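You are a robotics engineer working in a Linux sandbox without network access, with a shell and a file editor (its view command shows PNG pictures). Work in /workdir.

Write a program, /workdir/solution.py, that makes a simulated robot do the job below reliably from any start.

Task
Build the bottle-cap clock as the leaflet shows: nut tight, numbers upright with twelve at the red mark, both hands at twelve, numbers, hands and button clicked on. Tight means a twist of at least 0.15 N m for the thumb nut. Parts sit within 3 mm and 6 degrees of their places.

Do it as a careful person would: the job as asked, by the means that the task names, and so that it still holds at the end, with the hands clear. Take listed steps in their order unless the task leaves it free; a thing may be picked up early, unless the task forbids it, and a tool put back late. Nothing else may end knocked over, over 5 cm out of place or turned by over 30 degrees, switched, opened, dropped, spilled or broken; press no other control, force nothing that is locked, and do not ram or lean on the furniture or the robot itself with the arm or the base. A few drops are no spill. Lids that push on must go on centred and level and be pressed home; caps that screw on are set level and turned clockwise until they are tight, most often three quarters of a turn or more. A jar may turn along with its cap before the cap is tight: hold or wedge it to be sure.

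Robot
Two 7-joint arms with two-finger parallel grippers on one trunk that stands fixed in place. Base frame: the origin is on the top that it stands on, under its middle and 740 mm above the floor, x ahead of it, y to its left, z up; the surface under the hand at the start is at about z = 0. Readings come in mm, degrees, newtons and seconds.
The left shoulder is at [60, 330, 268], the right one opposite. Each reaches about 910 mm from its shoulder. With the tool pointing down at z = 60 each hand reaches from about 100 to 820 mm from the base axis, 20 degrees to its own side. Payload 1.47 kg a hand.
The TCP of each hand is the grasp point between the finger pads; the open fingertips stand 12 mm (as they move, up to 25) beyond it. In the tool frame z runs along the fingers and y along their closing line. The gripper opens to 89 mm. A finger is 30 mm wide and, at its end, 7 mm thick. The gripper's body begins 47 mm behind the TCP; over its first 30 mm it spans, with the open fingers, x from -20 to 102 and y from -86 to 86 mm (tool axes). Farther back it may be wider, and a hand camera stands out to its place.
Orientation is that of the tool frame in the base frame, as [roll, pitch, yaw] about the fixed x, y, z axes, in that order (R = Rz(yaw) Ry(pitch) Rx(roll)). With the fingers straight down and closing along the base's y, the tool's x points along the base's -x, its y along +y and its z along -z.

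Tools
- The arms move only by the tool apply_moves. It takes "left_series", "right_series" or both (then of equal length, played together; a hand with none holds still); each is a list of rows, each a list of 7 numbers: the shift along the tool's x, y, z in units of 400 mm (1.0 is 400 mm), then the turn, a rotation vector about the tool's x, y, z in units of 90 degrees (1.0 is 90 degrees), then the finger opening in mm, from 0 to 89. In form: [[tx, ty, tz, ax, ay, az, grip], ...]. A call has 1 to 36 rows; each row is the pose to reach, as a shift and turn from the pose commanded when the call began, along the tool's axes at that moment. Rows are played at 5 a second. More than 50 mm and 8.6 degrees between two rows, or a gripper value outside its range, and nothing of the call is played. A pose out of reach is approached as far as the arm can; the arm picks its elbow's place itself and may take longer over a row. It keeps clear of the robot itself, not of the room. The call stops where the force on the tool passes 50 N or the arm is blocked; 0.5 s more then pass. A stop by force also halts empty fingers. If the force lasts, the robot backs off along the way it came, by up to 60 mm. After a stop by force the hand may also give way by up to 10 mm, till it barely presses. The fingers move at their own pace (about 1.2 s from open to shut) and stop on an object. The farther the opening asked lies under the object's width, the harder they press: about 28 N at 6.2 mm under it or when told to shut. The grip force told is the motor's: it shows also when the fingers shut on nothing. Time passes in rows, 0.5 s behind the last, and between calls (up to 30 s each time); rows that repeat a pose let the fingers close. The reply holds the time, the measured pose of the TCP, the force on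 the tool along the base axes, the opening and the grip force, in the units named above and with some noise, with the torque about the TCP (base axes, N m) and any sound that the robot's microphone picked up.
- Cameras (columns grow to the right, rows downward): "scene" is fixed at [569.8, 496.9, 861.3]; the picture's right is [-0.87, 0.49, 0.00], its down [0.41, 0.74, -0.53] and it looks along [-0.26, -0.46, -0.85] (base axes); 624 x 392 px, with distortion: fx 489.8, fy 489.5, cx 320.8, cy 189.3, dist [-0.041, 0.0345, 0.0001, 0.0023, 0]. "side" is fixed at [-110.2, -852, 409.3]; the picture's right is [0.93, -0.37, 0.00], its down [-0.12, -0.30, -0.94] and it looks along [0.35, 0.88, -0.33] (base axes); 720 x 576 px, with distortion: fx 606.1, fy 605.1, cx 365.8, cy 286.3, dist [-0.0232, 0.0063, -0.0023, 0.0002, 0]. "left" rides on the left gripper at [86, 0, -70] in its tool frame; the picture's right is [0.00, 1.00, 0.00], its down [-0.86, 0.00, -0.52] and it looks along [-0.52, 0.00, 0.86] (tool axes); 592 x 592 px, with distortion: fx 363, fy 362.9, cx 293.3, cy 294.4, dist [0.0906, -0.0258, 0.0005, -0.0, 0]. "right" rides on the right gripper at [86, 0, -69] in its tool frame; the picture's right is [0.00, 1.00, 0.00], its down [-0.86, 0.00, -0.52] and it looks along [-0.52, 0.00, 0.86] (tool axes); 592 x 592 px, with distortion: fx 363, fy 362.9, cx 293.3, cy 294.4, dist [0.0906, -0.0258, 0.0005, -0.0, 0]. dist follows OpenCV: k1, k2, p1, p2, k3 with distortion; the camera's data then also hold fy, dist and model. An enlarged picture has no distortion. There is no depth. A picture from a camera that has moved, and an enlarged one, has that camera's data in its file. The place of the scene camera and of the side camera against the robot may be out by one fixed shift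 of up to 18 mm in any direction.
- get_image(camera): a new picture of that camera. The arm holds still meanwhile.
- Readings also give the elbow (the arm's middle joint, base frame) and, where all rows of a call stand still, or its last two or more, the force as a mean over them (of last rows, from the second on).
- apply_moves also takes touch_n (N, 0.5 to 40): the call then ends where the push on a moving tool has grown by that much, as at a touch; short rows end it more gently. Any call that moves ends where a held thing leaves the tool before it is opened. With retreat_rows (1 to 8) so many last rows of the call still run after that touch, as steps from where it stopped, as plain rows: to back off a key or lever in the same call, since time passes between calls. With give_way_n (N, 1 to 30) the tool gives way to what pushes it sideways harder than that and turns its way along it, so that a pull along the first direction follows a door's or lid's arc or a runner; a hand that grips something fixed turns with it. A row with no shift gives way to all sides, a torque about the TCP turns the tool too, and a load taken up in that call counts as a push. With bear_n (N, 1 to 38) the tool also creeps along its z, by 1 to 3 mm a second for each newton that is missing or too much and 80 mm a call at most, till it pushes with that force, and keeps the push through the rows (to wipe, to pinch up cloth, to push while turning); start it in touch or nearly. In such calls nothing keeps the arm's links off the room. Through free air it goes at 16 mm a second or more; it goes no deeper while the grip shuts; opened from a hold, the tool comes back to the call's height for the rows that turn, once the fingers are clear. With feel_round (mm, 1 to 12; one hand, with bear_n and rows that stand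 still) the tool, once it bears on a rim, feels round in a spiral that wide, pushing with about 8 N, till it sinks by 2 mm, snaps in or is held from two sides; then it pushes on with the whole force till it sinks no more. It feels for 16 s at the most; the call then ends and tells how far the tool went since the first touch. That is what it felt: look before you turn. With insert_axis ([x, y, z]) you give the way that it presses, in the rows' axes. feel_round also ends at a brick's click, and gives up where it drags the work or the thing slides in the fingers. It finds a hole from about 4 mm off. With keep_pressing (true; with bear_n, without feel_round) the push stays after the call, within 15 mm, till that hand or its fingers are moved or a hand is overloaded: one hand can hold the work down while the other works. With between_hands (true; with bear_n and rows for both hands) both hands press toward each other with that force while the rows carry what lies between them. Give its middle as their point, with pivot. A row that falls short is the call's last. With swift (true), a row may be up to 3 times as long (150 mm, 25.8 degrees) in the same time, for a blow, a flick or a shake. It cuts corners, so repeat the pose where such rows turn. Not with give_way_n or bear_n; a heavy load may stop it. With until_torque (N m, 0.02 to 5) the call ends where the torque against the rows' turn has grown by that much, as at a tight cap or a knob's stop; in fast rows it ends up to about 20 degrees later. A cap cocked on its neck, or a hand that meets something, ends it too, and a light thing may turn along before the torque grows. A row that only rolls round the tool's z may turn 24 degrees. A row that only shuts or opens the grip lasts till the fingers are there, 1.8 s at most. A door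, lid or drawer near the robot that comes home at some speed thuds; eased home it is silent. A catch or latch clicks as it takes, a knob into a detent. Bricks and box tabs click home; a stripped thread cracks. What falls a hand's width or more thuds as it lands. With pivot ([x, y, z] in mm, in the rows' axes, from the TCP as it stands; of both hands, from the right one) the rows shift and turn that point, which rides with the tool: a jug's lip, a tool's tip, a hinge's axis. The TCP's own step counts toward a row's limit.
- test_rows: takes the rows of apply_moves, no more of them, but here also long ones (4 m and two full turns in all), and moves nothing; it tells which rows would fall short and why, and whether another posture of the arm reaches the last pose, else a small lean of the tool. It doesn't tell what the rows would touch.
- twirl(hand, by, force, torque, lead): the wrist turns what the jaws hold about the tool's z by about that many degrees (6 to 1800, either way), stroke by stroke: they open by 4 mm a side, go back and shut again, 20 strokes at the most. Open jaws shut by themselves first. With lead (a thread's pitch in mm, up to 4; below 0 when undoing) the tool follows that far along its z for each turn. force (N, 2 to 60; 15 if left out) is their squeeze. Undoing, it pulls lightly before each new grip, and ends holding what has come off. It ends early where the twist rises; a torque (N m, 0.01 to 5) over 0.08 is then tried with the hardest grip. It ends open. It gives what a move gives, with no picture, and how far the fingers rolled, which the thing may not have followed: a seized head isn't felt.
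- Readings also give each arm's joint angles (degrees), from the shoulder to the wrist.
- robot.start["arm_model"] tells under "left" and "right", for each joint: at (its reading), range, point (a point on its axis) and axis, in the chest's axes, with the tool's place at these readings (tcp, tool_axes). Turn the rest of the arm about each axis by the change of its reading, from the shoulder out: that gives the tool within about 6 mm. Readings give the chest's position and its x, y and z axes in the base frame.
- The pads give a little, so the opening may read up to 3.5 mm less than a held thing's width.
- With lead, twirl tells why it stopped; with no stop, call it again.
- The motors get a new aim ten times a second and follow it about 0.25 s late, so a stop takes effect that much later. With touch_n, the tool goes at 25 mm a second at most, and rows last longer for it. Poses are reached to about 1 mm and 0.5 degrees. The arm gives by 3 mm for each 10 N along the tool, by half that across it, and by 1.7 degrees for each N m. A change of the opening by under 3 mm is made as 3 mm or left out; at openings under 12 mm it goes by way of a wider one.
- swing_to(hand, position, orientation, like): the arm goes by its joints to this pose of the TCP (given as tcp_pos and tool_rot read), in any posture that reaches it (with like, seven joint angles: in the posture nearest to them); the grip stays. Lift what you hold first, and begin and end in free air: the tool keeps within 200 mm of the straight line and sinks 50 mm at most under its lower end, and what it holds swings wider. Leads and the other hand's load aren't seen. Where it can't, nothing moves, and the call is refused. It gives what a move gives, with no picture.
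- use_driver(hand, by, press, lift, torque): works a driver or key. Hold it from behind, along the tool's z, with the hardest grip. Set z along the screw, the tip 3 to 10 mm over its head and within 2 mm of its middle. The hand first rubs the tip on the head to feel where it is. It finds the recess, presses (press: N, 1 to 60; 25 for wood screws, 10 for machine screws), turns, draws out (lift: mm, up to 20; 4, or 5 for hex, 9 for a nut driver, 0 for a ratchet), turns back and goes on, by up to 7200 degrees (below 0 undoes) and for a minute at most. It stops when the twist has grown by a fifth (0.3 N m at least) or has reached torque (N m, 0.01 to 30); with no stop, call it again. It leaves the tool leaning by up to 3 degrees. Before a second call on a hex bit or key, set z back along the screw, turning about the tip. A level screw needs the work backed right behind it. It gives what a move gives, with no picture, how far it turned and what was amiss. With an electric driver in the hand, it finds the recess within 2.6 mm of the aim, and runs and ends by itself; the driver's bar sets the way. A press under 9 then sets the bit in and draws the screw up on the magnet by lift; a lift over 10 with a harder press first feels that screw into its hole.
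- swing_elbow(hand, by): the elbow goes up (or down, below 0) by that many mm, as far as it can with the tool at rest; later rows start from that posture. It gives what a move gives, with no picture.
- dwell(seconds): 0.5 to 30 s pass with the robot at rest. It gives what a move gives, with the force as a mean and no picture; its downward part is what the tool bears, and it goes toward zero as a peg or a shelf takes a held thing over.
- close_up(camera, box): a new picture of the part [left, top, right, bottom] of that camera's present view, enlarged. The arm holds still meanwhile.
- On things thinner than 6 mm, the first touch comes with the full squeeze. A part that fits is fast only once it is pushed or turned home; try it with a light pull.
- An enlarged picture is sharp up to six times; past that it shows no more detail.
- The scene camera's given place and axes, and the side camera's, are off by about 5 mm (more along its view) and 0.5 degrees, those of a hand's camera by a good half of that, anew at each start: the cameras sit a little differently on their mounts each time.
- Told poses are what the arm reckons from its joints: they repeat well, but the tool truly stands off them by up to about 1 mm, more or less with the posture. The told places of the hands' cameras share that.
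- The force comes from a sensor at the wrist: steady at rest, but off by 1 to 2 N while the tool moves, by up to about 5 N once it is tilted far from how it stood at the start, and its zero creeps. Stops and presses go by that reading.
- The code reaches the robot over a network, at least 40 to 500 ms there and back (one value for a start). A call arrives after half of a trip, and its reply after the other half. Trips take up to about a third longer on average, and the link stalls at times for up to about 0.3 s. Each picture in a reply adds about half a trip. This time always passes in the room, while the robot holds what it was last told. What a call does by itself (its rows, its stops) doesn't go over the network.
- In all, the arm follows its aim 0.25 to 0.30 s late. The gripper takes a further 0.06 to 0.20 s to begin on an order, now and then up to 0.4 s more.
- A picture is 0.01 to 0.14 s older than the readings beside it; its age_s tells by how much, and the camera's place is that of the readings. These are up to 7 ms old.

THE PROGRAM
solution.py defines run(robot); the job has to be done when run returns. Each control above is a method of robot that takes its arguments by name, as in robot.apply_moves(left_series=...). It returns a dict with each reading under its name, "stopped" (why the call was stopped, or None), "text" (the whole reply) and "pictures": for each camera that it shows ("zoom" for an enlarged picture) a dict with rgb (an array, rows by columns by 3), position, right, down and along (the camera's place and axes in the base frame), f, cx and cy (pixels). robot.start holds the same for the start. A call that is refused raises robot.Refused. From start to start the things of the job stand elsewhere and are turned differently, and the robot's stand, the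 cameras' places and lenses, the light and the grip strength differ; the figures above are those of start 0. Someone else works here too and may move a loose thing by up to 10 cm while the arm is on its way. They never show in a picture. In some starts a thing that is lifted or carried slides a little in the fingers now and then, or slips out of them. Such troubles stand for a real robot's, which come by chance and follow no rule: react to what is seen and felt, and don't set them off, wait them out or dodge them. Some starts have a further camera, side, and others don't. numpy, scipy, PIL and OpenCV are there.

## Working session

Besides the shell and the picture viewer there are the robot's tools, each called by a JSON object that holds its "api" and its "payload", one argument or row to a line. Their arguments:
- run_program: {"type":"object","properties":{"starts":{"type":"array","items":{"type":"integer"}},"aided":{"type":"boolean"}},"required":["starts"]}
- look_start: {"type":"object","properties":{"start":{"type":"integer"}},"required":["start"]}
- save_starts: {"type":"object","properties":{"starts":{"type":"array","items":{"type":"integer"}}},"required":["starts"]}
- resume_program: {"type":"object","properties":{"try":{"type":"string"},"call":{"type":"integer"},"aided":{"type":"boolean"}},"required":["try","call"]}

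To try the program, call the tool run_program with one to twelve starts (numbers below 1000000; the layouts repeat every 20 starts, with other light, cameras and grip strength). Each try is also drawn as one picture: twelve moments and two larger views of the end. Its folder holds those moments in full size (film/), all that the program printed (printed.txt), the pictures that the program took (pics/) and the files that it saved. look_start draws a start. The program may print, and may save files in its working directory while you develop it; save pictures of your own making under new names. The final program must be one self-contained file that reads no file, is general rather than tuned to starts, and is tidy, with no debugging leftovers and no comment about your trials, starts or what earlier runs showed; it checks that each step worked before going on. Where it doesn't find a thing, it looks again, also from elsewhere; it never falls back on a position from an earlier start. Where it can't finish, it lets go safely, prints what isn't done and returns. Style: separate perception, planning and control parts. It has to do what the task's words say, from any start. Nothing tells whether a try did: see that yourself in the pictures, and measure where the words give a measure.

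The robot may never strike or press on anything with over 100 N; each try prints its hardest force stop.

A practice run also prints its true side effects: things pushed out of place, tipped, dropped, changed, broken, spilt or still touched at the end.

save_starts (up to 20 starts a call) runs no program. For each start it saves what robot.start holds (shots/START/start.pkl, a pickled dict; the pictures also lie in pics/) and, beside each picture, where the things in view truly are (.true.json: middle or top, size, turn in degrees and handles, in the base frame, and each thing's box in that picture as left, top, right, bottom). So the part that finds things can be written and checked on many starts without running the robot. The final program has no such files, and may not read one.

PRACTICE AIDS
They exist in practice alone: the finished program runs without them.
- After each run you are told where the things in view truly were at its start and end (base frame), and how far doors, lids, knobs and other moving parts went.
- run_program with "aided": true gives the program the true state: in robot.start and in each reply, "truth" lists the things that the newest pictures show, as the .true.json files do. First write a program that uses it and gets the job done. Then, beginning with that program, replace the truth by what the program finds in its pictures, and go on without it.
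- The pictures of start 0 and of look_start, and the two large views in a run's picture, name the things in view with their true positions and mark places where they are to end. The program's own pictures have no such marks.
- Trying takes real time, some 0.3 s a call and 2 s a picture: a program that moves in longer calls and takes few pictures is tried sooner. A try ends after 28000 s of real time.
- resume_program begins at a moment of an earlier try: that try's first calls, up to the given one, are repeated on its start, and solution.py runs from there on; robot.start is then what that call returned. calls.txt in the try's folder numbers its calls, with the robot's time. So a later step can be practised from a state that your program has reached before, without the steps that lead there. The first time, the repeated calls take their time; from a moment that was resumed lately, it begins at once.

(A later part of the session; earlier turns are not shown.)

```bash
cd /workdir && cat src/p3_finding.py
```

```text
# ---------------------------------------------------------------------------
# Perception: finding the things of the kit and reading the caps
# ---------------------------------------------------------------------------

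TABLE_X, TABLE_Y = (-40.0, 740.0), (-880.0, 760.0)
BACK_ROW = 655.0  # Beyond this x the table holds tall things that are no part of the job.
MAP_STEP, LABEL_STEP = 4.0, 0.3
WELL_SEEN, FULLY_SEEN, PLAINLY_SEEN = 0.55, 0.72, 0.9  # shares of a part's edges


def map_grid(x_range=TABLE_X, y_range=TABLE_Y, step=MAP_STEP):
    """Points on the plane z = 0, as an array of x by y by 3."""
    x, y = np.meshgrid(np.arange(*x_range, step), np.arange(*y_range, step), indexing="ij")
    return np.dstack([x, y, np.zeros_like(x)])


def paint_map(views, paint, grid):
    """For each point of the grid: 1 where the views show the paint, -1 where not, 0 where they show nothing."""
    total = seen = 0
    for view in views:
        pixels = view.project(grid)
        clear = sample(view.clear.astype(np.float32), pixels)
        total, seen = total + clear * (2 * sample(view.paint(paint), pixels) - 1), seen + clear
    return total / np.maximum(seen, 1)


def match_pattern(views, thing, grid, yaws, allowed=True):
    """How well at best the thing's pattern shows on the grid, from -1 to 1, and at which level pose."""
    maps = [paint_map(views, patch.paint, grid + patch.z * UP) for patch in thing.pattern]
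    half = math.ceil((0.71 * thing.size + 20) / MAP_STEP)
    best = -1.0, None
    for yaw in yaws:
        score = 0
        for patch, image in zip(thing.pattern, maps):
            kernel = np.zeros((2 * half + 1, 2 * half + 1), np.float32)
            cells = np.round(patch.points @ turn(z=yaw)[:2, :2].T / MAP_STEP).astype(int) + half
            np.add.at(kernel, tuple(cells.T), patch.weight / len(cells))
            score = score + cv2.filter2D(image, -1, kernel, borderType=cv2.BORDER_CONSTANT)
        score = np.where(allowed, score, -9) / sum(abs(patch.weight) for patch in thing.pattern)
        cell = np.unravel_index(score.argmax(), score.shape)
        if score[cell] > best[0]:
            best = float(score[cell]), frame(grid[cell]) @ turn(z=yaw)
    return best


def find_large(views, thing, height=0.0, taken=()):
    """The level pose of a large thing anywhere on the table, but not on the taken solids; or None."""
    grid = map_grid()
    allowed = np.ones(grid.shape[:2], bool)
    for solid in taken:
        allowed &= solid.distance(grid + solid.corners[:, 2].mean() * UP) > 30
    period = 90 if thing in (CRADLE, DIAL) else 180
    score, pose = match_pattern(views, thing, grid + height * UP, np.arange(-period / 2, period / 2, 5), allowed)
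    if score < 0.4:
        return None
    return fit(views, thing.shape, pose, (6, 6, 0, 0, 0, 3), (8, 5, 3, 2))


def find_near(view, thing, guess, held=False):
    """The pose of a large thing within a few cm and degrees of the guess, as one view has it; held keeps it level."""
    (x, y, z), span = place_of(guess), 0.71 * thing.size + 50
    grid = map_grid((x - span, x + span), (y - span, y + span)) + z * UP
    near = np.linalg.norm(grid - (x, y, z), axis=2) < 35
    pose = match_pattern([view], thing, grid, yaw_of(guess) + np.arange(-6, 7, 3), near)[1]
    spread = (6, 6, 0, 0, 0, 3) if held else (6, 6, 8, 1, 1, 3)
    return fit([view], thing.shape, pose, spread, (7, 5, 3.5, 2.5, 1.5, 1, 0.6))


def facing_right_way(views, thing, pose):
    """Of the four quarter turns of a square thing, the one at which the views show its front."""
    def likeness(turned):
        return sum(patch.weight * paint_map(views, patch.paint, carry(turned, [
            np.c_[patch.points, np.full(len(patch.points), patch.z)]])).mean() for patch in thing.front)

    return max((pose @ spin for spin in turns(90)), key=likeness)


def find_papers(views, taken):
    """Wedges, side by side, that hold the leaflet and the card, which lean back behind the work."""
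    grid = map_grid((470, TABLE_X[1]))
    pale = paint_map(views, "pale", grid) > 0.3
    for view in views:
        pale &= sample(view.cover(taken, grow=12).astype(np.float32), view.project(grid)) == 0
    pale = ndimage.binary_opening(ndimage.binary_closing(pale, iterations=3), np.ones((8, 8)))
    wedges = []
    for first in range(0, grid.shape[1], 10):
        points = grid[:, first:first + 10][pale[:, first:first + 10]]
        if len(points):
            foot = points[:, 0].min() - MAP_STEP
            wedges.append(Solid([(foot + x, y, z) for x, z in ((0, 0), (200, 0), (160, 300))
                                 for y in (points[:, 1].min() - MAP_STEP, points[:, 1].max() + MAP_STEP)]))
    return wedges


def blobs_of(view, part, lookalikes):
    """Patches that may be the part or its label and that no lookalike accounts for, as (merit, view, pixel)."""
    return [blob for paint, known in lookalikes.items()
            for blob in patches_of(view, view.paint(paint) > 0.5, part, paint, known)]


def rims_on_board(view, cap, board, known):
    """As blobs_of, for whatever is coloured on the pale face of the board, where a label hardly stands out."""
    face = view.cover([box((-101, 101), (-101, 101), (DIAL_FACE - 1, DIAL_FACE))], board)
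    return patches_of(view, face & (view.paint("label") < 0.5), cap, cap.paint, known)


def patches_of(view, mask, part, paint, known):
    """Sharply bounded patches of a mask that are about as large as this paint is on the part; a cap's may be a ring."""
    whole = 2.4 * LABEL_RADIUS ** 2 if paint == "label" else sum(solid.hull.area for solid in part.shape.solids[:part.painted]) / 4
    open_view = view.clear & ~view.cover(known, grow=3)
    gap = max(1, round(0.5 * view.scale(view.at_height(view.size / 2, 12))))
    mask = cv2.morphologyEx((mask & open_view).astype(np.uint8), cv2.MORPH_CLOSE, np.ones((2 * gap + 1, 2 * gap + 1)))
    sharp = ndimage.maximum_filter(view.slopes(), 5 if paint == "steel" else 3) / 0.1
    sharp = np.minimum(sharp, 1) * ndimage.minimum_filter(open_view, 5, mode="constant")
    blobs = []
    for outline in cv2.findContours(mask, cv2.RETR_LIST, cv2.CHAIN_APPROX_NONE)[0]:
        if cv2.contourArea(outline, oriented=True) < -4:
            hull = cv2.convexHull(outline)
            moments = cv2.moments(hull if part.label and paint != "label" else outline)
            middle = np.array([moments["m10"], moments["m01"]]) / moments["m00"]
            point = view.at_height(middle, 12)
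            share = (moments["m00"] + len(outline) / 2) / view.scale(point) ** 2 / whole
            if 0.25 < share < 2.6 and TABLE_X[0] < point[0] < BACK_ROW and view.rays(middle)[2] < -0.4:
                solidity = moments["m00"] / cv2.contourArea(hull)
                merit = sharp[outline[:, 0, 1], outline[:, 0, 0]].mean() ** 2 * min(solidity / 0.7, 1)
                blobs.append((merit * math.exp(-math.log(share / 1.2) ** 2 / 2), view, middle))
    return blobs


@functools.lru_cache(maxsize=None)
def orientations(period):
    """Rotations about 15 degrees apart, for a silhouette that is the same after a turn by period about z."""
    leans = [turn(z=azimuth) @ turn(y=tilt) for tilt in range(0, 181, 15)
             for azimuth in np.linspace(0, 360, max(1, round(24 * math.sin(math.radians(tilt)))), endpoint=False)]
    return np.array([lean @ turn(z=spin) for lean in leans for spin in range(0, period, 15)])


class Silhouettes:
    """Compares a part's painted area and its label with the paint that some views show about a point.

    Paint on a lookalike says little for the part, and its lack where something
    may stand in front says little against it.
    """

    def __init__(self, views, part, point, lookalikes, others):
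        self.views, self.part = views, part
        self.solids = part.shape.solids[:part.painted]
        corners = np.vstack([solid.corners for solid in self.solids])
        self.core = (corners.min(axis=0) + corners.max(axis=0)) / 2
        span = 2.3 * np.linalg.norm(corners - self.core, axis=1).max()
        self.cell = max(0.8, span / 50)
        self.side = 2 * math.ceil(span / self.cell / 2) + 1
        self.zooms = [1 / (self.cell * view.scale(point)) for view in views]
        self.paints, self.maps = list(lookalikes), []
        for view, zoom in zip(views, self.zooms):
            shows = np.array([2 * view.paint(paint) - 1 for paint in self.paints])
            doubtful = np.where(shows > 0, [view.cover(known, grow=2) for known in lookalikes.values()], view.cover(others))
            shows = np.dstack(np.float32(shows * np.where(doubtful, 0.2, 1) * view.clear))
            self.maps.append(cv2.GaussianBlur(shows, (0, 0), 0.4 / zoom))

    def drawn(self, view, zoom, pose):
        """The painted area at a pose, in cells about the part's core."""
        middle = view.project(carry(pose, self.core))
        image = np.zeros((3 * self.side, 3 * self.side, len(self.paints)), np.uint8)
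        areas = [(solid.corners, (255, 0)) for solid in self.solids]
        if self.part.label and faces(pose, view) > 0:
            areas.append((circle(LABEL_RADIUS, CAP_TOP, 24), (0, 255)))
        for corners, value in areas:
            cells = (view.project(carry(pose, corners)) - middle) * 3 * zoom + (len(image) - 1) / 2
            cv2.fillConvexPoly(image, cv2.convexHull(np.round(cells * 16).astype(np.int32)), value, shift=4)
        return cv2.resize(image, (self.side,) * 2, interpolation=cv2.INTER_AREA).astype(np.float32) / 255

    def around(self, point, margin):
        """For each view the paint in cells about a point, with a margin round the silhouette."""
        half = self.side // 2 + margin
        cells = np.dstack(np.mgrid[-half:half + 1, -half:half + 1][::-1])
        return [sample(shows, view.project(point) + cells / zoom)
                for view, zoom, shows in zip(self.views, self.zooms, self.maps)]

    def search(self, point, rotations, reach, steps):
        """For each rotation: how much paint is covered at best within reach of the point, and at which pose."""
        points = point + np.mgrid[-steps:steps + 1, -steps:steps + 1, -steps:steps + 1].reshape(3, -1).T * reach / steps
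        points = points[points[:, 2] > -reach / steps]
        cells = [np.round((view.project(points) - view.project(point)) * zoom).astype(int)
                 for view, zoom in zip(self.views, self.zooms)]
        margin = np.abs(cells).max()
        windows, found = self.around(point, margin), []
        for rotation in rotations:
            pose = frame(point) @ rotation @ frame(-self.core)
            covers = sum(cv2.matchTemplate(window, self.drawn(view, zoom, pose), cv2.TM_CCORR)[y + margin, x + margin]
                         for view, zoom, window, (x, y) in zip(self.views, self.zooms, windows, map(np.transpose, cells)))
            found.append((covers.max(), frame(points[covers.argmax()] - point) @ pose))
        return sorted(found, key=lambda result: -result[0])

    def cover(self, pose):
        """How much paint is covered at a pose, and how much could be."""
        images = [self.drawn(view, zoom, pose) for view, zoom in zip(self.views, self.zooms)]
        return np.sum(np.multiply(images, self.around(carry(pose, self.core), 0))), np.sum(images)

    def candidates(self, point, period):
        """The best level pose, and the best few at any tilt that differ."""
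        rough = [pose for _, pose in self.search(point, orientations(period), 24, 8)]
        rough = rough[:60] + [pose for pose in rough if tilt_of(pose) < 1][:4]
        poses = [pose for _, pose in sorted((
            self.search(carry(pose, self.core), [frame(rotation=pose[:3, :3])], 4, 4)[0] for pose in rough),
            key=lambda result: -result[0])]
        chosen = [next(pose for pose in poses if tilt_of(pose) < 1)]
        for pose in poses:
            gaps = [gap_between(pose, other) for other in chosen[1:]]
            if len(chosen) < 4 and all(distance > self.part.size / 2 or angle > 25 for distance, angle in gaps):
                chosen.append(pose)
        return chosen


def drop_below(point, others):
    """How far a point is above the table or the solid under it, if that is within 12 mm."""
    drops = np.arange(0, 12, 0.5)
    below = point - np.outer(drops, UP)
    return drops[np.argmax(np.min([below[:, 2], *(solid.distance(below) for solid in others)], axis=0) <= 0)]


def pose_near(views, part, point, lookalikes, others):
    """The part's pose, however it lies near the point, from two or more views; None if they don't show it."""
    silhouettes = Silhouettes(views, part, point, lookalikes, others)
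    candidates = silhouettes.candidates(point, 360 if part in HANDS else 90 if part is MOVEMENT else 15)
    most_cover = max(1, *(silhouettes.cover(pose)[0] for pose in candidates))
    spins = turns(90) if part is MOVEMENT else [np.eye(4), turn(z=15)] if part is NUT else [np.eye(4)]
    body = Shape(silhouettes.solids)
    starts = [(guess, (3, 3, 3, tipping, tipping, 12)) for guess, tipping in zip(candidates, (0, 12, 12, 12))]
    drop = drop_below(place_of(candidates[0]), others)
    if drop > 1.5:  # Sides that mirror the table make a part seem to float.
        starts.append((shift(z=-drop) @ candidates[0], (3, 3, 0, 0, 0, 12)))
    best = 0, None
    for (guess, spread), side in itertools.product(starts, (np.eye(4), part.turned_over(np.eye(4)))):
        rough = fit(views, body, guess @ side, spread, (4, 3, 2, 1.5, 1), part.paint, others)
        for spin in spins:
            pose, shown = refine(views, part, rough @ spin, (2, 2, 2, 4, 4, 6), 2 if part is MOVEMENT else 1, others)
            cover, whole = silhouettes.cover(pose)
            corners = carry(pose, part.corners)
            buried = np.mean(np.min([corners[:, 2], *(solid.distance(corners) for solid in others)], axis=0) < -2.5)
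            merit = shown + cover / most_cover - max(0, -2 - corners[:, 2].min()) / 10
            if part is MOVEMENT:
                merit += agreement(views, HANGER, pose, None, [*others, body.solids[0].moved(pose)]) / 2
            if merit > best[0] and shown > WELL_SEEN and shown + cover / whole > 1.05 and buried < 0.3:
                best = merit, pose
    return best[1]


def pose_about(view, part, guess, spread, others):
    """The pose of a part within a few mm of the guess, and the share of it that shows; other edges may mislead a first fit."""
    found = [refine([view], part, guess, spread, 3, others)]
    if found[0][1] < FULLY_SEEN:
        steps = [np.zeros(3)] + [2 * heading(angle) for angle in range(0, 360, 60)]
        found += [refine([view], part, frame(step) @ guess, spread, 1, others) for step in steps]
    return max(found, key=lambda result: result[1])


def pose_in_fingers(view, part, guess, middle):
    """The pose of a held part, which may have slid about the middle of the grip, and the share of it that shows."""
    def refined(start):
        return refine([view], part, start, (1.5, 1.5, 0.5, 3, 3, 4), 2)

    pivot = frame(middle, view.tool[:3, :3])
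    slides = [pivot @ motion(sign * step) @ inverse(pivot)
              for step in np.diag((4, 0, 3, 9, 9, 9)) if step.any() for sign in (1, -1)]
    pose, shown = refined(guess)
    for _ in range(4):
        if shown > PLAINLY_SEEN:
            break
        best = max((refined(slide @ pose) for slide in slides), key=lambda found: found[1])
        if best[1] < shown + 0.04:
            break
        pose, shown = best
    return refined(pose) if gap_between(guess, pose)[1] > 3 else (pose, shown)


def hand_on_shaft(view, hand, seat, others):
    """The pose of a hand that hangs at any turn on the shaft, and the share of it that shows.

    A loose hand rests above its seat, and its blade droops.
    """
    reach = hand.corners[:, 0].max()
    along = np.arange(13, reach - 5, 2.0)
    probes = np.array([[(x, y, 1.4) for x in along] for y in (0, -9, 9)])
    shows = np.float32(view.paint(hand.paint) * view.clear / (view.smooth[..., 0] + 20))  # Shadows count less.
    found = []
    for height, droop in ((0, 0), (2, 0), (2, 5), (7, 3)):
        poses = [shift(z=height) @ seat @ spin @ turn(y=droop) for spin in turns(1.5)]
        blade, *flanks = np.array([sample(shows, view.project(carry(pose, probes))).mean(axis=1) for pose in poses]).T
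        guess = poses[ndimage.uniform_filter1d(2 * blade - sum(flanks), 7, mode="wrap").argmax()]
        pose, shown = refine([view], hand, guess, (0.7, 0.7, 1.5, 3, 3, 5), 3, others)
        in_view = sample(view.clear.astype(np.float32), view.project(carry(pose, probes[:1]))).mean()
        found.append((pose, shown if in_view > 0.6 else 0.0))
    return max(found, key=lambda result: result[1])


def refine(views, part, guess, spread, reach, others=()):
    """The part's pose within reach of the guess, and the share of its edges that show there."""
    reaches = [step for step in (3, 2, 1.4, 1, 0.7, 0.5, 0.4) if step <= reach]
    if not part.label:
        pose = fit(views, part.shape, guess, spread, reaches, None, others)
        return pose, share_shown(views, part.shape, pose, None, others)
    facing = sorted((view for view in views if faces(guess, view) > 0.25), key=lambda view: -faces(guess, view))
    if facing:
        score, start = match_label(facing[0], part, guess, reach + 3)
        if score > 0.65:
            pose = fit(facing, part.label, frame(place_of(guess), start[:3, :3]), spread, (0.7, 0.5, 0.4, 0.3), None, others, start)
            shown = share_shown(facing, part.label, pose, None, others)
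            return pose, shown if shown > PLAINLY_SEEN or read_label(facing[0], pose, 2)[1] is part else 0.0
        if faces(guess, facing[0]) > 0.4:
            return guess, 0.0
    pose = fit(views, part.shape, guess, (*spread[:5], 0), [*reaches[:-2], 1], part.paint, others)
    inside = [sample(view.paint(part.paint), view.project(carry(pose, [circle(6, CAP_TOP)]))).mean()
              for view in views if faces(pose, view) < -0.6]
    if np.mean(inside or [1]) < 0.3:
        return pose, 0.0
    return pose, 0.5 + 0.3 * share_shown(views, part.shape, pose, part.paint, others)


def faces(pose, view):
    """How squarely the top of a thing faces the camera, from -1 to 1."""
    return unit(place_of(view.pose) - place_of(pose)) @ pose[:3, 2]


def share_shown(views, shape, pose, paint, others):
    """The share of a shape's edges that show; between several views the arm's own errors are allowed for."""
    if len(views) == 1:
        return agreement(views, shape, pose, paint, others)
    own_poses = [fit([view], shape, pose, (0.3, 0.3, 0.3, 0, 0, 0), (1, 0.5), paint, others) for view in views]
    return np.mean([agreement([view], shape, own, paint, others) for view, own in zip(views, own_poses)])


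@functools.lru_cache(maxsize=None)
def label_kernels(number):
    """The disc of a label, and for each 5 degrees of turn its print with mean 0 and length 1."""
    half = round(10.2 / LABEL_STEP)
    disc = (np.hypot(*np.mgrid[-half:half + 1, -half:half + 1]) <= half).astype(np.float32)
    kernels = []
    for spin in turns(5):
        ink = np.zeros(disc.shape, np.uint8)
        outlines = [np.round((carry(spin, outline)[:, 1::-1] / LABEL_STEP + half) * 16).astype(np.int32)
                    for outline in number_outlines(number)]
        ink = cv2.GaussianBlur(cv2.fillPoly(ink, outlines, 255, shift=4).astype(np.float32), (0, 0), 0.8)
        kernel = (ink[disc > 0].mean() - ink) * disc
        kernels.append((spin, kernel / length(kernel)))
    return disc, kernels


def match_label(view, cap, guess, reach):
    """How well at best the cap's number shows within reach of the guess, from 0 to 1, and at which pose."""
    disc, kernels = label_kernels(cap.number)
    span = (len(disc) // 2 + round(reach / LABEL_STEP)) * LABEL_STEP
    grid = map_grid(*[(-span, span + LABEL_STEP / 2)] * 2, LABEL_STEP)
    image = sample(view.smooth.max(axis=2), view.project(carry(guess, grid + CAP_TOP * UP))) + 10
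    paper = cv2.morphologyEx(image, cv2.MORPH_CLOSE, cv2.getStructuringElement(cv2.MORPH_ELLIPSE, (15, 15)))
    image = 200 * (image / paper - 1)
    sums, squares = (cv2.matchTemplate(values, disc, cv2.TM_CCORR) for values in (image, image * image))
    contrast = np.sqrt(np.maximum(squares - sums ** 2 / disc.sum(), 25 * disc.sum()))
    best = 0.0, guess
    for spin, kernel in kernels:
        score = cv2.matchTemplate(image, kernel, cv2.TM_CCORR) / contrast
        row, column = np.unravel_index(score.argmax(), score.shape)
        if score[row, column] > best[0]:
            best = float(score[row, column]), guess @ frame(grid[row + len(disc) // 2, column + len(disc) // 2]) @ spin
    return best


def read_label(view, guess, reach):
    """The cap whose number shows best within reach of the guess, as (score, cap, pose)."""
    matches = [(*match_label(view, cap, guess, reach), cap) for cap in CAPS]
    score, pose, cap = max(matches, key=lambda match: match[0])
    return score, cap, pose


def read_tray(view, tray):
    """The poses of the caps that the view shows on the tray's posts."""
    labels = sorted((read_label(view, tray @ frame(place), 5) for place in TRAY_PLACES), key=lambda label: label[0])
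    return {cap: pose for score, cap, pose in labels if score > 0.8}


def table_ends(views):
    """The least and the greatest y up to which the views show the table."""
    grid = map_grid(y_range=(-1000, 1000))
    shown = ndimage.binary_opening(paint_map(views, "table", grid) > 0.3, np.ones((10, 10)))
    if not shown.any():
        raise Trouble("the table does not show")
    return grid[shown][:, 1].min(), grid[shown][:, 1].max()


def bare_table(views, grid):
    """For each point of the grid, how far the nearest spot is that the views don't show as bare table."""
    bare = ndimage.binary_closing(paint_map(views, "table", grid) > 0)
    return ndimage.distance_transform_edt(bare) * MAP_STEP
```

```bash
cd /workdir && cat src/p4_planning.py
```

```text
# ---------------------------------------------------------------------------
# Planning: what an arm reaches, what is in the way, and how to take a part
# ---------------------------------------------------------------------------

GRASP_ROOM, RELEASE_ROOM = 8.0, 4.0
LIFT, HOVER, HEADROOM = 14.0, 35.0, 15.0
WALL_GAP = 70.0  # A wall may stand this close beyond the table's left end.
MOST_CHECKS = 1500


class Chain:
    """The joints of one arm, as the robot describes them, and the solids of the other arm when that is parked."""

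    def __init__(self, start, side):
        model = start["arm_model"][side]
        chest = frame(start["chest position"], np.array(start["chest axes"]).T)
        self.rest, self.limits = np.array(model["at"]), np.array(model["range"])
        self.points = carry(chest, model["point"])
        self.axes = unit(np.array(model["axis"]) @ chest[:3, :3].T)
        self.tool = chest @ frame(model["tcp"], Rotation.from_matrix(np.array(model["tool_axes"]).T).as_matrix())
        self.foot = self.points[0] * (1, 1, 0)
        self.roll_sense = -np.sign(self.axes[6] @ self.tool[:3, 2])
        self.neighbour = []

    def forward(self, angles):
        """The tool's pose, and a point on each joint's axis with that axis."""
        swings = Rotation.from_rotvec(self.axes * (angles - self.rest)[:, None], degrees=True).as_matrix()
        pose, points, axes = np.eye(4), [], []
        for point, axis, swing in zip(self.points, self.axes, swings):
            points.append(carry(pose, point))
            axes.append(pose[:3, :3] @ axis)
            pose = pose @ frame(point - swing @ point, swing)
        return pose @ self.tool, np.array(points), np.array(axes)

    def solve(self, tool):
        """Joint angles for a tool pose, with the elbow up and room to spare; None out of reach."""
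        azimuth, *_, roll = self.polar(tool)
        angles = np.array([azimuth * self.axes[0, 2], 0, 0, 110, 0, 70, self.roll_sense * roll])
        spare = np.array([5, 5, 5, 3, 5, 5, 10])
        for _ in range(30):
            pose, points, axes = self.forward(angles)
            miss = np.r_[(place_of(tool) - place_of(pose)) / 300, np.radians(six_of(tool @ inverse(pose))[3:])]
            if length(miss) < 1e-3:
                return angles
            slopes = np.vstack([np.cross(axes, place_of(pose) - points).T / 300, axes.T])
            slopes[:, 2] = 0
            step = slopes.T @ np.linalg.solve(slopes @ slopes.T + 1e-4 * np.eye(6), miss)
            angles = angles + np.degrees(step) * min(1, 0.5 / np.abs(step).max())
            angles = np.clip(angles, self.limits[:, 0] + spare, self.limits[:, 1] - spare)
        return None

    def solids(self, tool):
        """The room that the arm takes up at a tool pose."""
        points = self.forward(self.solve(tool))[1]
        ball = unit(np.array([way for way in itertools.product((-1.0, 0.0, 1.0), repeat=3) if any(way)]))
        joints = [points[1] + 85 * ball, points[3] + 85 * ball, points[5] + 95 * ball, place_of(tool) + 115 * ball]
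        return [Solid(np.vstack(ends)) for ends in zip(joints, joints[1:])]

    def polar(self, tool, angles=None):
        """A tool pose as azimuth, radius and height about the foot, two angles of lean and the roll."""
        x, y, z = place_of(tool) - self.foot
        azimuth = bearing((x, y))
        local = turn(z=-azimuth) @ tool @ turn(x=180)
        lean = unit(np.cross(UP, local[:3, 2])) * tilt_of(local)
        roll = yaw_of(turn(*-lean) @ local)
        if angles is not None:
            roll = self.roll_sense * angles[6] + wrap(roll - self.roll_sense * angles[6])
        return np.array([azimuth, math.hypot(x, y), z, lean[0], lean[1], roll])

    def from_polar(self, values):
        azimuth, radius, z, lean_x, lean_y, roll = values
        return (frame(self.foot) @ turn(z=azimuth) @ shift(radius, 0, z) @ turn(lean_x, lean_y)
                @ turn(z=roll) @ turn(x=180))


class Bench:
    """Where the things on the table are known to be, and which parts are fitted."""

    def __init__(self, chains):
        self.poses, self.fitted = {}, []
        self.robot = [turned_body([(60, 0), (60, 330)], 12, centre)
                      for centre in [(10, 0)] + [chain.foot[:2] for chain in chains]]
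        self.back_row = box((BACK_ROW + 15, TABLE_X[1] + 100), TABLE_Y, (0, 230))
        self.papers, self.stands, self.bare_spots = [], [], []
        self.set_ends(TABLE_Y[0], max(chain.foot[1] for chain in chains) + 65)

    def set_ends(self, right, left):
        self.ends = right, left
        self.wall = box((-500, 1200), (left + WALL_GAP, left + 500), (0, 1200))

    def solids(self, thing):
        return [solid.moved(self.poses[thing]) for solid in (*thing.shape.solids, *thing.posts)]

    def obstacles(self, without=None):
        return ([*self.robot, self.back_row, self.wall, *self.papers, *self.stands]
                + [solid for thing in self.poses if thing is not without for solid in self.solids(thing)])

    def near(self, point, without, within=150):
        """The solids that may hide something at the point."""
        return [solid for solid in self.obstacles(without) if solid.distance(point) < within and solid.high[2] > point[2]]

    def showing(self, paint, without):
        """The solids in which a paint may show; the paints without colour pass for each other."""
        alike = [part for part in self.poses if isinstance(part, Part) and part not in (without, MOVEMENT)
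                 and (part.paint == paint or (paint in COLOURLESS and (part.label or part.paint in COLOURLESS)))]
        solids = [solid for part in alike for solid in self.solids(part)]
        if MOVEMENT in self.fitted:
            solids += [solid.moved(self.poses[MOVEMENT]) for solid in SHAFT.solids]
        if DIAL in self.poses and paint == "red":
            solids.append(prism(RED_MARK[:, :2], (DIAL_FACE - 1, DIAL_FACE)).moved(self.poses[DIAL]))
        return self.robot + self.papers + solids

    def lookalikes(self, part):
        """For the part's paint and for its label, the solids in which that may show without being the part."""
        return {paint: self.showing(paint, part) for paint in [part.paint] + ["label"] * bool(part.label)}

    def on_board(self, without):
        """The solids of all that is known to be coloured on the board's face."""
        return self.solids(DIAL)[1:] + [solid for paint in ("red", "yellow", "teal") for solid in self.showing(paint, without)]

    def lies_on(self, thing, point):
        return thing.shape.solids[0].distance(carry(inverse(self.poses[thing]), point) * (1, 1, 0) + UP) < 0

    def move(self, thing, pose):
        """Takes a new pose for a thing; what is fitted to the board or lies on the tray moves along."""
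        change, riders = pose @ inverse(self.poses[thing]), self.fitted if thing is DIAL else []
        if thing is TRAY:
            riders = [cap for cap in CAPS if cap in self.poses and self.lies_on(TRAY, place_of(self.poses[cap]))]
        self.poses.update({rider: change @ self.poses[rider] for rider in riders})
        self.poses[thing] = pose

    def way_off_robot(self, part, pose):
        """A level shift that takes a part away from a column of the robot, if it stands right beside one."""
        cloud = part_cloud(part).moved(shift(z=2) @ pose)
        column = min(self.robot, key=lambda solid: solid.distance(cloud.points).min())
        away = unit((place_of(pose) - column.corners.mean(axis=0)) * (1, 1, 0))
        wanted = 25 - column.distance(cloud.points).min()
        others = [solid for solid in self.obstacles(part) if solid is not column]
        return away * (wanted > 0 and max(0, cloud.free_run(others, away, 1, wanted + 3)))

    def seat(self, part):
        """The pose in which the part is to end; the board's lies halfway between the cradle's middle and the shaft."""
        base = self.poses[CRADLE if part in (MOVEMENT, DIAL) else DIAL]
        if part is MOVEMENT:
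            x, y = 0, 0
        elif part.number:
            x, y, _ = peg_place(part.number)
        else:
            x, y, _ = carry(inverse(base) @ self.poses[MOVEMENT], (0, 0, 45)) * (0.5 if part is DIAL else 1)
        return base @ shift(x, y, SEATS[part].height)

    def free_spots(self, part, point, count=3):
        """Places on the bare table with room for the part and the fingers: near a point, roomy and not close to the robot."""
        places, spots = np.reshape(self.bare_spots, (-1, 3)), []
        room = np.min([solid.distance(places + 5 * UP) for solid in self.obstacles(part)], axis=0)
        cramped = np.maximum(220 - np.min([column.distance(places + 5 * UP) for column in self.robot], axis=0), 0)
        order = np.argsort(np.linalg.norm(places - point, axis=1) - 1.5 * np.minimum(room, 110) + 5 * cramped)
        for place in places[order[room[order] > 40 + part.size / 3]]:
            if len(spots) < count and all(length(place - other) > 70 for other in spots):
                spots.append(place)
        return spots


@dataclass
class Cloud:
    """Points on a moving thing, each with the room that it needs."""
    points: np.ndarray
    radii: np.ndarray

    @staticmethod
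    def around(solids, step, radius):
        points = np.vstack([solid.skin(step) for solid in solids])
        return Cloud(points, np.full(len(points), float(radius)))

    def moved(self, pose):
        return Cloud(carry(pose, self.points), self.radii)

    def __add__(self, other):
        return Cloud(np.vstack([self.points, other.points]), np.r_[self.radii, other.radii])

    def clearance(self, obstacles, enough=12.0):
        """The least distance to the table and the obstacles, up to enough."""
        least = min(enough, (self.points[:, 2] - self.radii).min())
        low = self.points - (self.radii + enough)[:, None]
        high = self.points + (self.radii + enough)[:, None]
        lowest, highest = low.min(axis=0), high.max(axis=0)
        for solid in obstacles:
            if np.all(solid.low < highest) and np.all(solid.high > lowest):
                near = np.flatnonzero(low[:, 2] < solid.high[2])
                near = near[np.all((low[near] < solid.high) & (high[near] > solid.low), axis=1)]
                if len(near):
                    least = min(least, (solid.distance(self.points[near]) - self.radii[near]).min())
        return least

    def room_below(self, obstacles, margin):
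        """How far the points can sink and still keep a margin."""
        depth = 0.0
        for _ in range(8):
            step = self.moved(shift(z=-depth)).clearance(obstacles, 40) - margin
            if step < 1:
                break
            depth += step
        return depth

    def free_run(self, obstacles, way, margin, most):
        """How far, up to most, the points can move along a way and still keep a margin; below 0 if they lack it now."""
        runs = np.arange(0, most + 3.5, 3)
        return next((run for run in runs if self.moved(frame(run * way)).clearance(obstacles, 2) < margin), runs[-1]) - 3


@functools.lru_cache(maxsize=None)
def finger_cloud(opening, room=0):
    """The fingers at an opening, and opened by room from there."""
    clouds = [Cloud.around(finger_solids(width, fingertip(opening)), 2.5, 0) for width in {opening, opening + room}]
    cloud = functools.reduce(Cloud.__add__, clouds)
    behind = fingertip(opening) - cloud.points[:, 2]
    keep = (behind < 12) | (np.arange(len(behind)) % 5 == 0)
    return Cloud(cloud.points[keep], np.interp(behind[keep], (12, 30), (0, 4)))


@functools.lru_cache(maxsize=None)
def body_cloud(opening):
    return Cloud.around(body_solids(opening), 12, 8)


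def hand_cloud(opening):
    return finger_cloud(opening) + body_cloud(opening)


@functools.lru_cache(maxsize=None)
def part_cloud(part):
    return Cloud.around(part.shape.solids, max(2.0, np.ptp(part.corners) / 25), 0)


def arm_fits(chain, tool, opening, obstacles):
    """Whether the arm can hold the tool there with its body, wrist and forearm clear."""
    obstacles = [*obstacles, *chain.neighbour]
    if body_cloud(round(opening)).moved(tool).clearance(obstacles) < 0:
        return False
    angles = chain.solve(tool)
    if angles is None:
        return False
    points = chain.forward(angles)[1]
    forearm = Cloud(np.linspace(points[3], points[5], 8), np.full(8, 62.0))
    return forearm.clearance([solid for solid in obstacles if solid.distance(chain.foot + UP) > 0]) >= 0


def tool_fits(chain, tool, opening, obstacles):
    return (finger_cloud(round(opening)).moved(tool).clearance(obstacles) > 8
            and arm_fits(chain, tool, opening, obstacles))


def parking_pose(chain, bench):
    """High up and swung out to the arm's own side; on the left, only as far as the wall beyond the table allows."""
    aside = np.clip(bench.ends[1] - 40 - chain.foot[1], 0, 280) if chain.foot[1] > 0 else -280
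    return chain.from_polar((math.degrees(math.asin(aside / 290)), 290, 330, 0, 0, 0))


def overhead_pose(arm, eye):
    """The tool pose at which the camera looks straight down from the eye, with the fingers on its far side."""
    for spin in sorted(range(-180, 180, 10), key=abs):
        tool = frame(eye, axes_from(-UP, heading(90 + spin))) @ inverse(arm.mount)
        if arm.chain.solve(tool) is not None:
            return tool
    raise Trouble(f"the {arm.side} camera cannot look down from {eye}")


def vantages(arm, point, height, wanted_roll, visited, obstacles):
    """Yields tool poses near a roll, each unlike the others, that show the point from a side not yet visited."""
    chain, (ahead, _, behind) = arm.chain, place_of(arm.mount)
    azimuth, stands, offered = bearing(point - chain.foot), [], []

    def sight(tool):
        return unit(place_of(tool @ arm.mount) - point)

    for roll, lean, slant in itertools.product(range(-150, 151, 15), (0, -15, 15, -30, 30), (25, 10, 35)):
        tool = (pointing_down(point, azimuth + roll, lean)
                @ shift(x=(height - behind) * math.tan(math.radians(slant)) - ahead, z=-height))
        alike = sum(max(0, 0.5 - length(sight(tool) - sight(other))) for other in visited)
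        stands.append((abs(roll - wanted_roll) / 60 + abs(slant - 25) / 30 + strain(chain, tool) + 8 * alike, tool))
    for _, tool in sorted(stands, key=lambda stand: stand[0])[:200]:
        if all(wrists_apart(tool, other) for other in offered) and tool_fits(chain, tool, arm.opening, obstacles):
            offered.append(tool)
            yield tool


def wrists_apart(tool, other):
    return length(carry(tool, (0, 0, -250)) - carry(other, (0, 0, -250))) > 35


def routes(chain, start, angles, goal, cloud, obstacles, low=False):
    """Clear ways between two tool poses, the low ones first: up, round the arm's foot and down.

    If low is asked for, the first way follows the tops of what it passes over.
    """
    obstacles = [*obstacles, *chain.neighbour]
    first, last = chain.polar(start, angles), chain.polar(goal, chain.solve(goal))
    change = np.abs(last - first)
    count = max(1, math.ceil(max(change[0] * max(first[1], last[1]) / 1400, change[1] / 25, *(change[3:] / 8))))
    wanted = min(10, *(cloud.moved(pose).clearance(obstacles) - 1 for pose in (start, goal)))
    line, top = np.linspace(first, last, 2 * count + 1), max(first[2], last[2])
    heights = [np.minimum(line[:, 2] + 80, top), line[:, 2]] + [top + rise for rise in (0, 20, 45, 80, 130, 200)]
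    bulges = (0, 0), (0, -60), (0, 60), (15, 0), (-15, 0), (30, -30), (-30, -30)
    for height, bulge in itertools.product(heights[0 if change[2] > 20 else 2:], bulges):
        way = line.copy()
        way[:, 2] = height
        way[:, :2] += np.outer(np.sin(np.linspace(0, math.pi, len(way))), bulge)
        poses = [chain.from_polar(values) for values in way]
        if all(cloud.moved(pose).clearance(obstacles) >= wanted for pose in poses):
            if low:
                dips = np.array([cloud.moved(pose).room_below(obstacles, HEADROOM) for pose in poses])
                dips = ndimage.minimum_filter1d(dips, 5)
                dips[[0, -1]] = np.minimum(dips, way[:, 2] - line[:, 2])[[0, -1]]
                yield [shift(z=-dip) @ pose for dip, pose in zip(dips[::2], poses[::2])] + [goal]
                low = False
            yield poses[::2] + [goal]


@dataclass
class Plan:
    """How to move a part: the grip, the tool's pose on the part, where that is to end, and the room to open."""
    chain: Chain
    grip: Grip
    grasp: np.ndarray
    target: np.ndarray
    room: float


def grasp_on(grip, hold, lean, aside=0.0, depth=0.0):
    """The tool's pose on a part; the middle of the band lies aside on the pads and depth behind their tips."""
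    return (hold @ shift(z=np.mean(grip.band)) @ turn(x=180) @ turn(y=lean)
            @ shift(x=-aside, z=depth - fingertip(grip.width)))


@functools.lru_cache(maxsize=None)
def seatings(grip, lean):
    """Places for a part on the pads as (cost, aside, depth), those that hold it best first."""
    if grip.by_corners:
        return [(0.0, -math.copysign(PAD_HALF_WIDTH, lean), 3.0)] if 15 < abs(lean) < 35 else []
    line = np.linspace((0, 0, grip.band[0]), (0, 0, grip.band[1]), 12)
    options = []
    for aside, depth in itertools.product((0, -5, 5, -9, 9, -11.5, 11.5, -14, 14), np.arange(-1, 8, 0.5)):
        x, _, z = carry(inverse(grasp_on(grip, np.eye(4), lean, aside, depth)), line).T
        inside = np.minimum(PAD_HALF_WIDTH - np.abs(x), fingertip(grip.width) - z)
        held = np.clip(inside / 2.5, 0, 1).mean()
        if held > 0.35:
            options.append((2 * (1 - held) + 0.03 * abs(aside) + 0.02 * depth, aside, depth))
    return sorted(options)


def fixed_targets(part, seat):
    """The poses in which a part is let go in its seat."""
    poses = [shift(z=SEATS[part].drop) @ seat @ spin for spin in turns(part.period)]
    return lambda chain, grasp: [(0, pose, 0) for pose in poses]


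def resting_targets(part, spots, tilt, leeway, most_drop):
    """Poses in which a part can be let go over one of the spots, within leeway of a tilt."""
    corners, middle, body = part.corners, part.middle, body_cloud(round(part.width + GRASP_ROOM))

    def targets(chain, grasp):
        options = []
        for lean in range(-70, 71, 5):
            pose = pointing_down((0, 0, 0), 0, lean) @ inverse(grasp)
            if abs(tilt_of(pose) - tilt) <= leeway:
                pose = shift(*-carry(pose, middle)[:2], -carry(pose, corners)[:, 2].min()) @ pose
                drop = max(0, 2 - body.moved(pose @ grasp).clearance(()))
                if drop <= most_drop:
                    options.append((abs(tilt_of(pose) - tilt) / 8 + drop / 3, lean, shift(z=drop) @ pose, most_drop - drop))
        options.sort(key=lambda option: option[0] + lean_strain(abs(option[1])))
        return [(cost + 0.2 * rank, frame(spot) @ turn(z=bearing(spot - chain.foot) + roll) @ pose, slack)
                for cost, _, pose, slack in options[:5] for rank, spot in enumerate(spots) for roll in (0, 90, -90, 150)]

    return targets


def ways_to_rest(part, tilt):
    """How a part at this tilt may be set down, as (tilt, leeway, most drop), the best way first.

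    What can't be set upright in one go is laid on its side, and what lies in
    a corner is at least brought into the open.
    """
    ways = [(0, part.topple, 3)]
    if tilt > 105 and not part.number:
        ways.append((90, 12, 14))
    if tilt > 60:
        ways += [(0, part.topple, 40), (0, part.topple, 72), (90 if tilt < 135 and not part.number else 180, 30, 3)]
    return ways


def plan_moves(chains, part, source, targets, obstacles, most_effort):
    """Yields plans for taking a part from its source to one of the targets, the best first.

    targets(chain, grasp) lists (cost, pose of the part, how much higher it may be let go).
    The first chain is preferred. Candidates are only checked in full at the head of the queue.
    """
    queue, order, checked = [], itertools.count(), 0
    spaces = {grip: Space(part, grip, obstacles) for grip in part.grips}
    holds = [(grip, hold) for grip in part.grips for hold in grip.holds]
    for chain, (grip, hold), lean in itertools.product(chains, holds, range(-180, 180, 10)):
        effort = strain(chain, source @ grasp_on(grip, hold, lean)) + 0.7 * (chain is not chains[0])
        if effort < most_effort:
            queue.append((effort + grip.cost + hindrance(part, hold), next(order), (chain, grip, hold, lean, None)))
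    heapq.heapify(queue)
    while queue:
        cost, _, entry = heapq.heappop(queue)
        if isinstance(entry, Plan):
            if has_route(entry, part, source, obstacles):
                yield entry
            elif checked > MOST_CHECKS:
                return
            checked += 50
            continue
        chain, grip, hold, lean, target = entry
        grasp, space, raised = grasp_on(grip, hold, lean), spaces[grip], shift(z=grip.graze) @ source
        if target is None:
            options = targets(chain, grasp)
            if options and space.best_seating(chain, hold, lean, raised):
                for extra, *target in options:
                    extra += strain(chain, target[0] @ grasp)
                    heapq.heappush(queue, (cost + extra, next(order), (chain, grip, hold, lean, target)))
        elif checked < MOST_CHECKS:
            checked += 1
            best = space.best_seating(chain, hold, lean, raised, *target)
            if best:
                heapq.heappush(queue, (cost + best[0] - 1.0, next(order), best[1]))


def has_route(plan, part, source, obstacles):
    start, goal = (shift(z=height) @ pose @ plan.grasp for height, pose in ((LIFT, source), (HOVER, plan.target)))
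    cloud = hand_cloud(round(plan.grip.width)) + part_cloud(part).moved(inverse(plan.grasp))
    return any(routes(plan.chain, start, plan.chain.solve(start), goal, cloud, obstacles))


def plan_drags(chains, part, pose, obstacles):
    """Yields ways to draw a part along with the shut fingers on its top, as (chain, tool, shift), the best first."""
    body = carry(pose, part.shape.solids[0].corners)
    top = np.r_[body[:, :2].mean(axis=0), body[:, 2].max() - 1]
    near = [solid for solid in obstacles if solid.distance(top) < 150]
    sliding, drags = part_cloud(part).moved(shift(z=1.5) @ pose), []
    walls = [solid for solid in near if solid.high[2] > sliding.points[:, 2].min()]
    margin = min(sliding.clearance(near), 0) - 1
    for angle in range(0, 360, 15):
        way = heading(angle)
        free = sliding.free_run(near, way, margin, 60)
        for spin, back, lean in itertools.product((0, 90, 180, 270), (0, part.width / 3), (0, 30)):
            tool = pointing_down(top - back * way, angle + spin, lean) @ shift(15 * bool(lean), 0, -fingertip(0))
            run = finger_cloud(0).moved(tool).free_run(near, way, 0.7, free) if free > 8 else 0
            room = min([40, *(solid.distance(body.mean(axis=0) + run * way) for solid in walls)])
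            drags += [(strain(chain, tool) + (back - run - room) / 8, chain, tool, run * way) for chain in chains if run > 8]
    for _, chain, tool, way in sorted(drags, key=lambda drag: drag[0]):
        if all(arm_fits(chain, frame(step) @ tool, 0, obstacles) for step in (HOVER * UP, 0 * way, way)):
            yield chain, tool, way


class Space:
    """The room that the obstacles leave to a hand that holds a part; answers are kept."""

    def __init__(self, part, grip, obstacles):
        self.part, self.grip, self.obstacles = part, grip, obstacles
        self.width, self.answers = round(grip.width), {}
        self.tips = np.array([(x, y * self.width / 2, fingertip(self.width)) for x in (-16, 16) for y in (-1, 1)])
        self.body = np.vstack([solid.corners for solid in body_solids(self.width + GRASP_ROOM)])

    def recall(self, question, pose, decimals, work_out):
        key = question, (np.round(pose[:3] * (20, 20, 20, 1), decimals) + 0.0).tobytes()
        if key not in self.answers:
            self.answers[key] = work_out()
        return self.answers[key]

    def admits(self, chain, tool):
        """Whether the arm fits in there and on its way up from there."""
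        return self.recall(chain, tool, 0, lambda: all(
            arm_fits(chain, shift(z=z) @ tool, self.width + GRASP_ROOM, self.obstacles) for z in (0, HOVER + 15)))

    def spare(self, tool, room):
        """How far the fingers stay from everything, shut or opened by room."""
        near = self.recall(None, frame(place_of(tool) / 20), 0, lambda: [
            solid for solid in self.obstacles if solid.distance(place_of(tool)) < 130])
        return self.recall(room, tool, 1, lambda: finger_cloud(self.width, room).moved(tool).clearance(near, 1.5))

    def shortfall(self, tool):
        """By how much the hand has to be raised to keep clear of the table."""
        return max(0.0, *(margin - carry(tool, points)[:, 2].min() for points, margin in ((self.tips, 1), (self.body, 9))))

    def best_seating(self, chain, hold, lean, source, target=None, slack=0.0):
        """The plan with the firmest grasp that is clear at the source and at the target, with its cost; or None."""
        grip, best, ends = self.grip, None, [source] + [target] * (target is not None)
        if not all(self.admits(chain, pose @ grasp_on(grip, hold, lean)) for pose in ends):
            return None
        middle = carry(hold, (0, 0, np.mean(grip.band)))
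        own = [solid for solid in self.part.shape.solids if 0 < solid.distance(middle) < 60]
        for cost, aside, depth in seatings(grip, lean):
            if best and (cost >= best[0] or target is None):
                break
            grasp = grasp_on(grip, hold, lean, aside, depth)
            rise = self.shortfall(ends[-1] @ grasp)
            if rise > slack or self.shortfall(source @ grasp) > 0 or (best and cost + rise / 3 >= best[0]):
                continue
            poses = [*ends[:-1], shift(z=rise + 0.5 * bool(rise)) @ ends[-1]]
            spare = min(self.spare(pose @ grasp, RELEASE_ROOM) for pose in poses)
            fingers = carry(grasp, finger_cloud(self.width, RELEASE_ROOM).points)
            if spare < 0.7 or any(solid.distance(fingers).min() < 0.7 for solid in own):
                continue
            if all(self.admits(chain, pose @ grasp) for pose in poses):
                for extra, room in ((0, GRASP_ROOM), (0.5, RELEASE_ROOM)):
                    least = min(spare, self.spare(source @ grasp, room))
                    total = cost + extra + rise / 3 + 0.8 * (1.5 - least)
                    if least >= 0.7 and (best is None or total < best[0]):
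                        best = total, Plan(chain, grip, grasp, poses[-1], room)
        return best


def strain(chain, tool):
    """A cost for tool poses that lean, roll far, or lie near the ends of the arm's reach or near the other arm."""
    offset = place_of(tool) - chain.foot
    roll = abs(wrap(yaw_of(tool) - bearing(offset)))
    radius = length(offset[:2])
    lean = math.degrees(math.acos(min(1.0, max(-1.0, -tool[2, 2]))))
    from_other = length((place_of(tool) - 200 * tool[:3, 2] - chain.foot * (1, -1, 0))[:2])
    return (lean_strain(lean) + 0.3 * (roll / 180) ** 2 + max(radius - 620, 250 - radius, 0) / 150
            + max(260 - from_other, 0) / 40)


def lean_strain(lean):
    return lean / 15 + (max(lean - 40, 0) / 20) ** 2


def hindrance(part, hold):
    """A cost for holds in which the camera sees little of a hand's blade."""
    return 0.3 * abs(hold[1, 0]) if part in HANDS else 0
```

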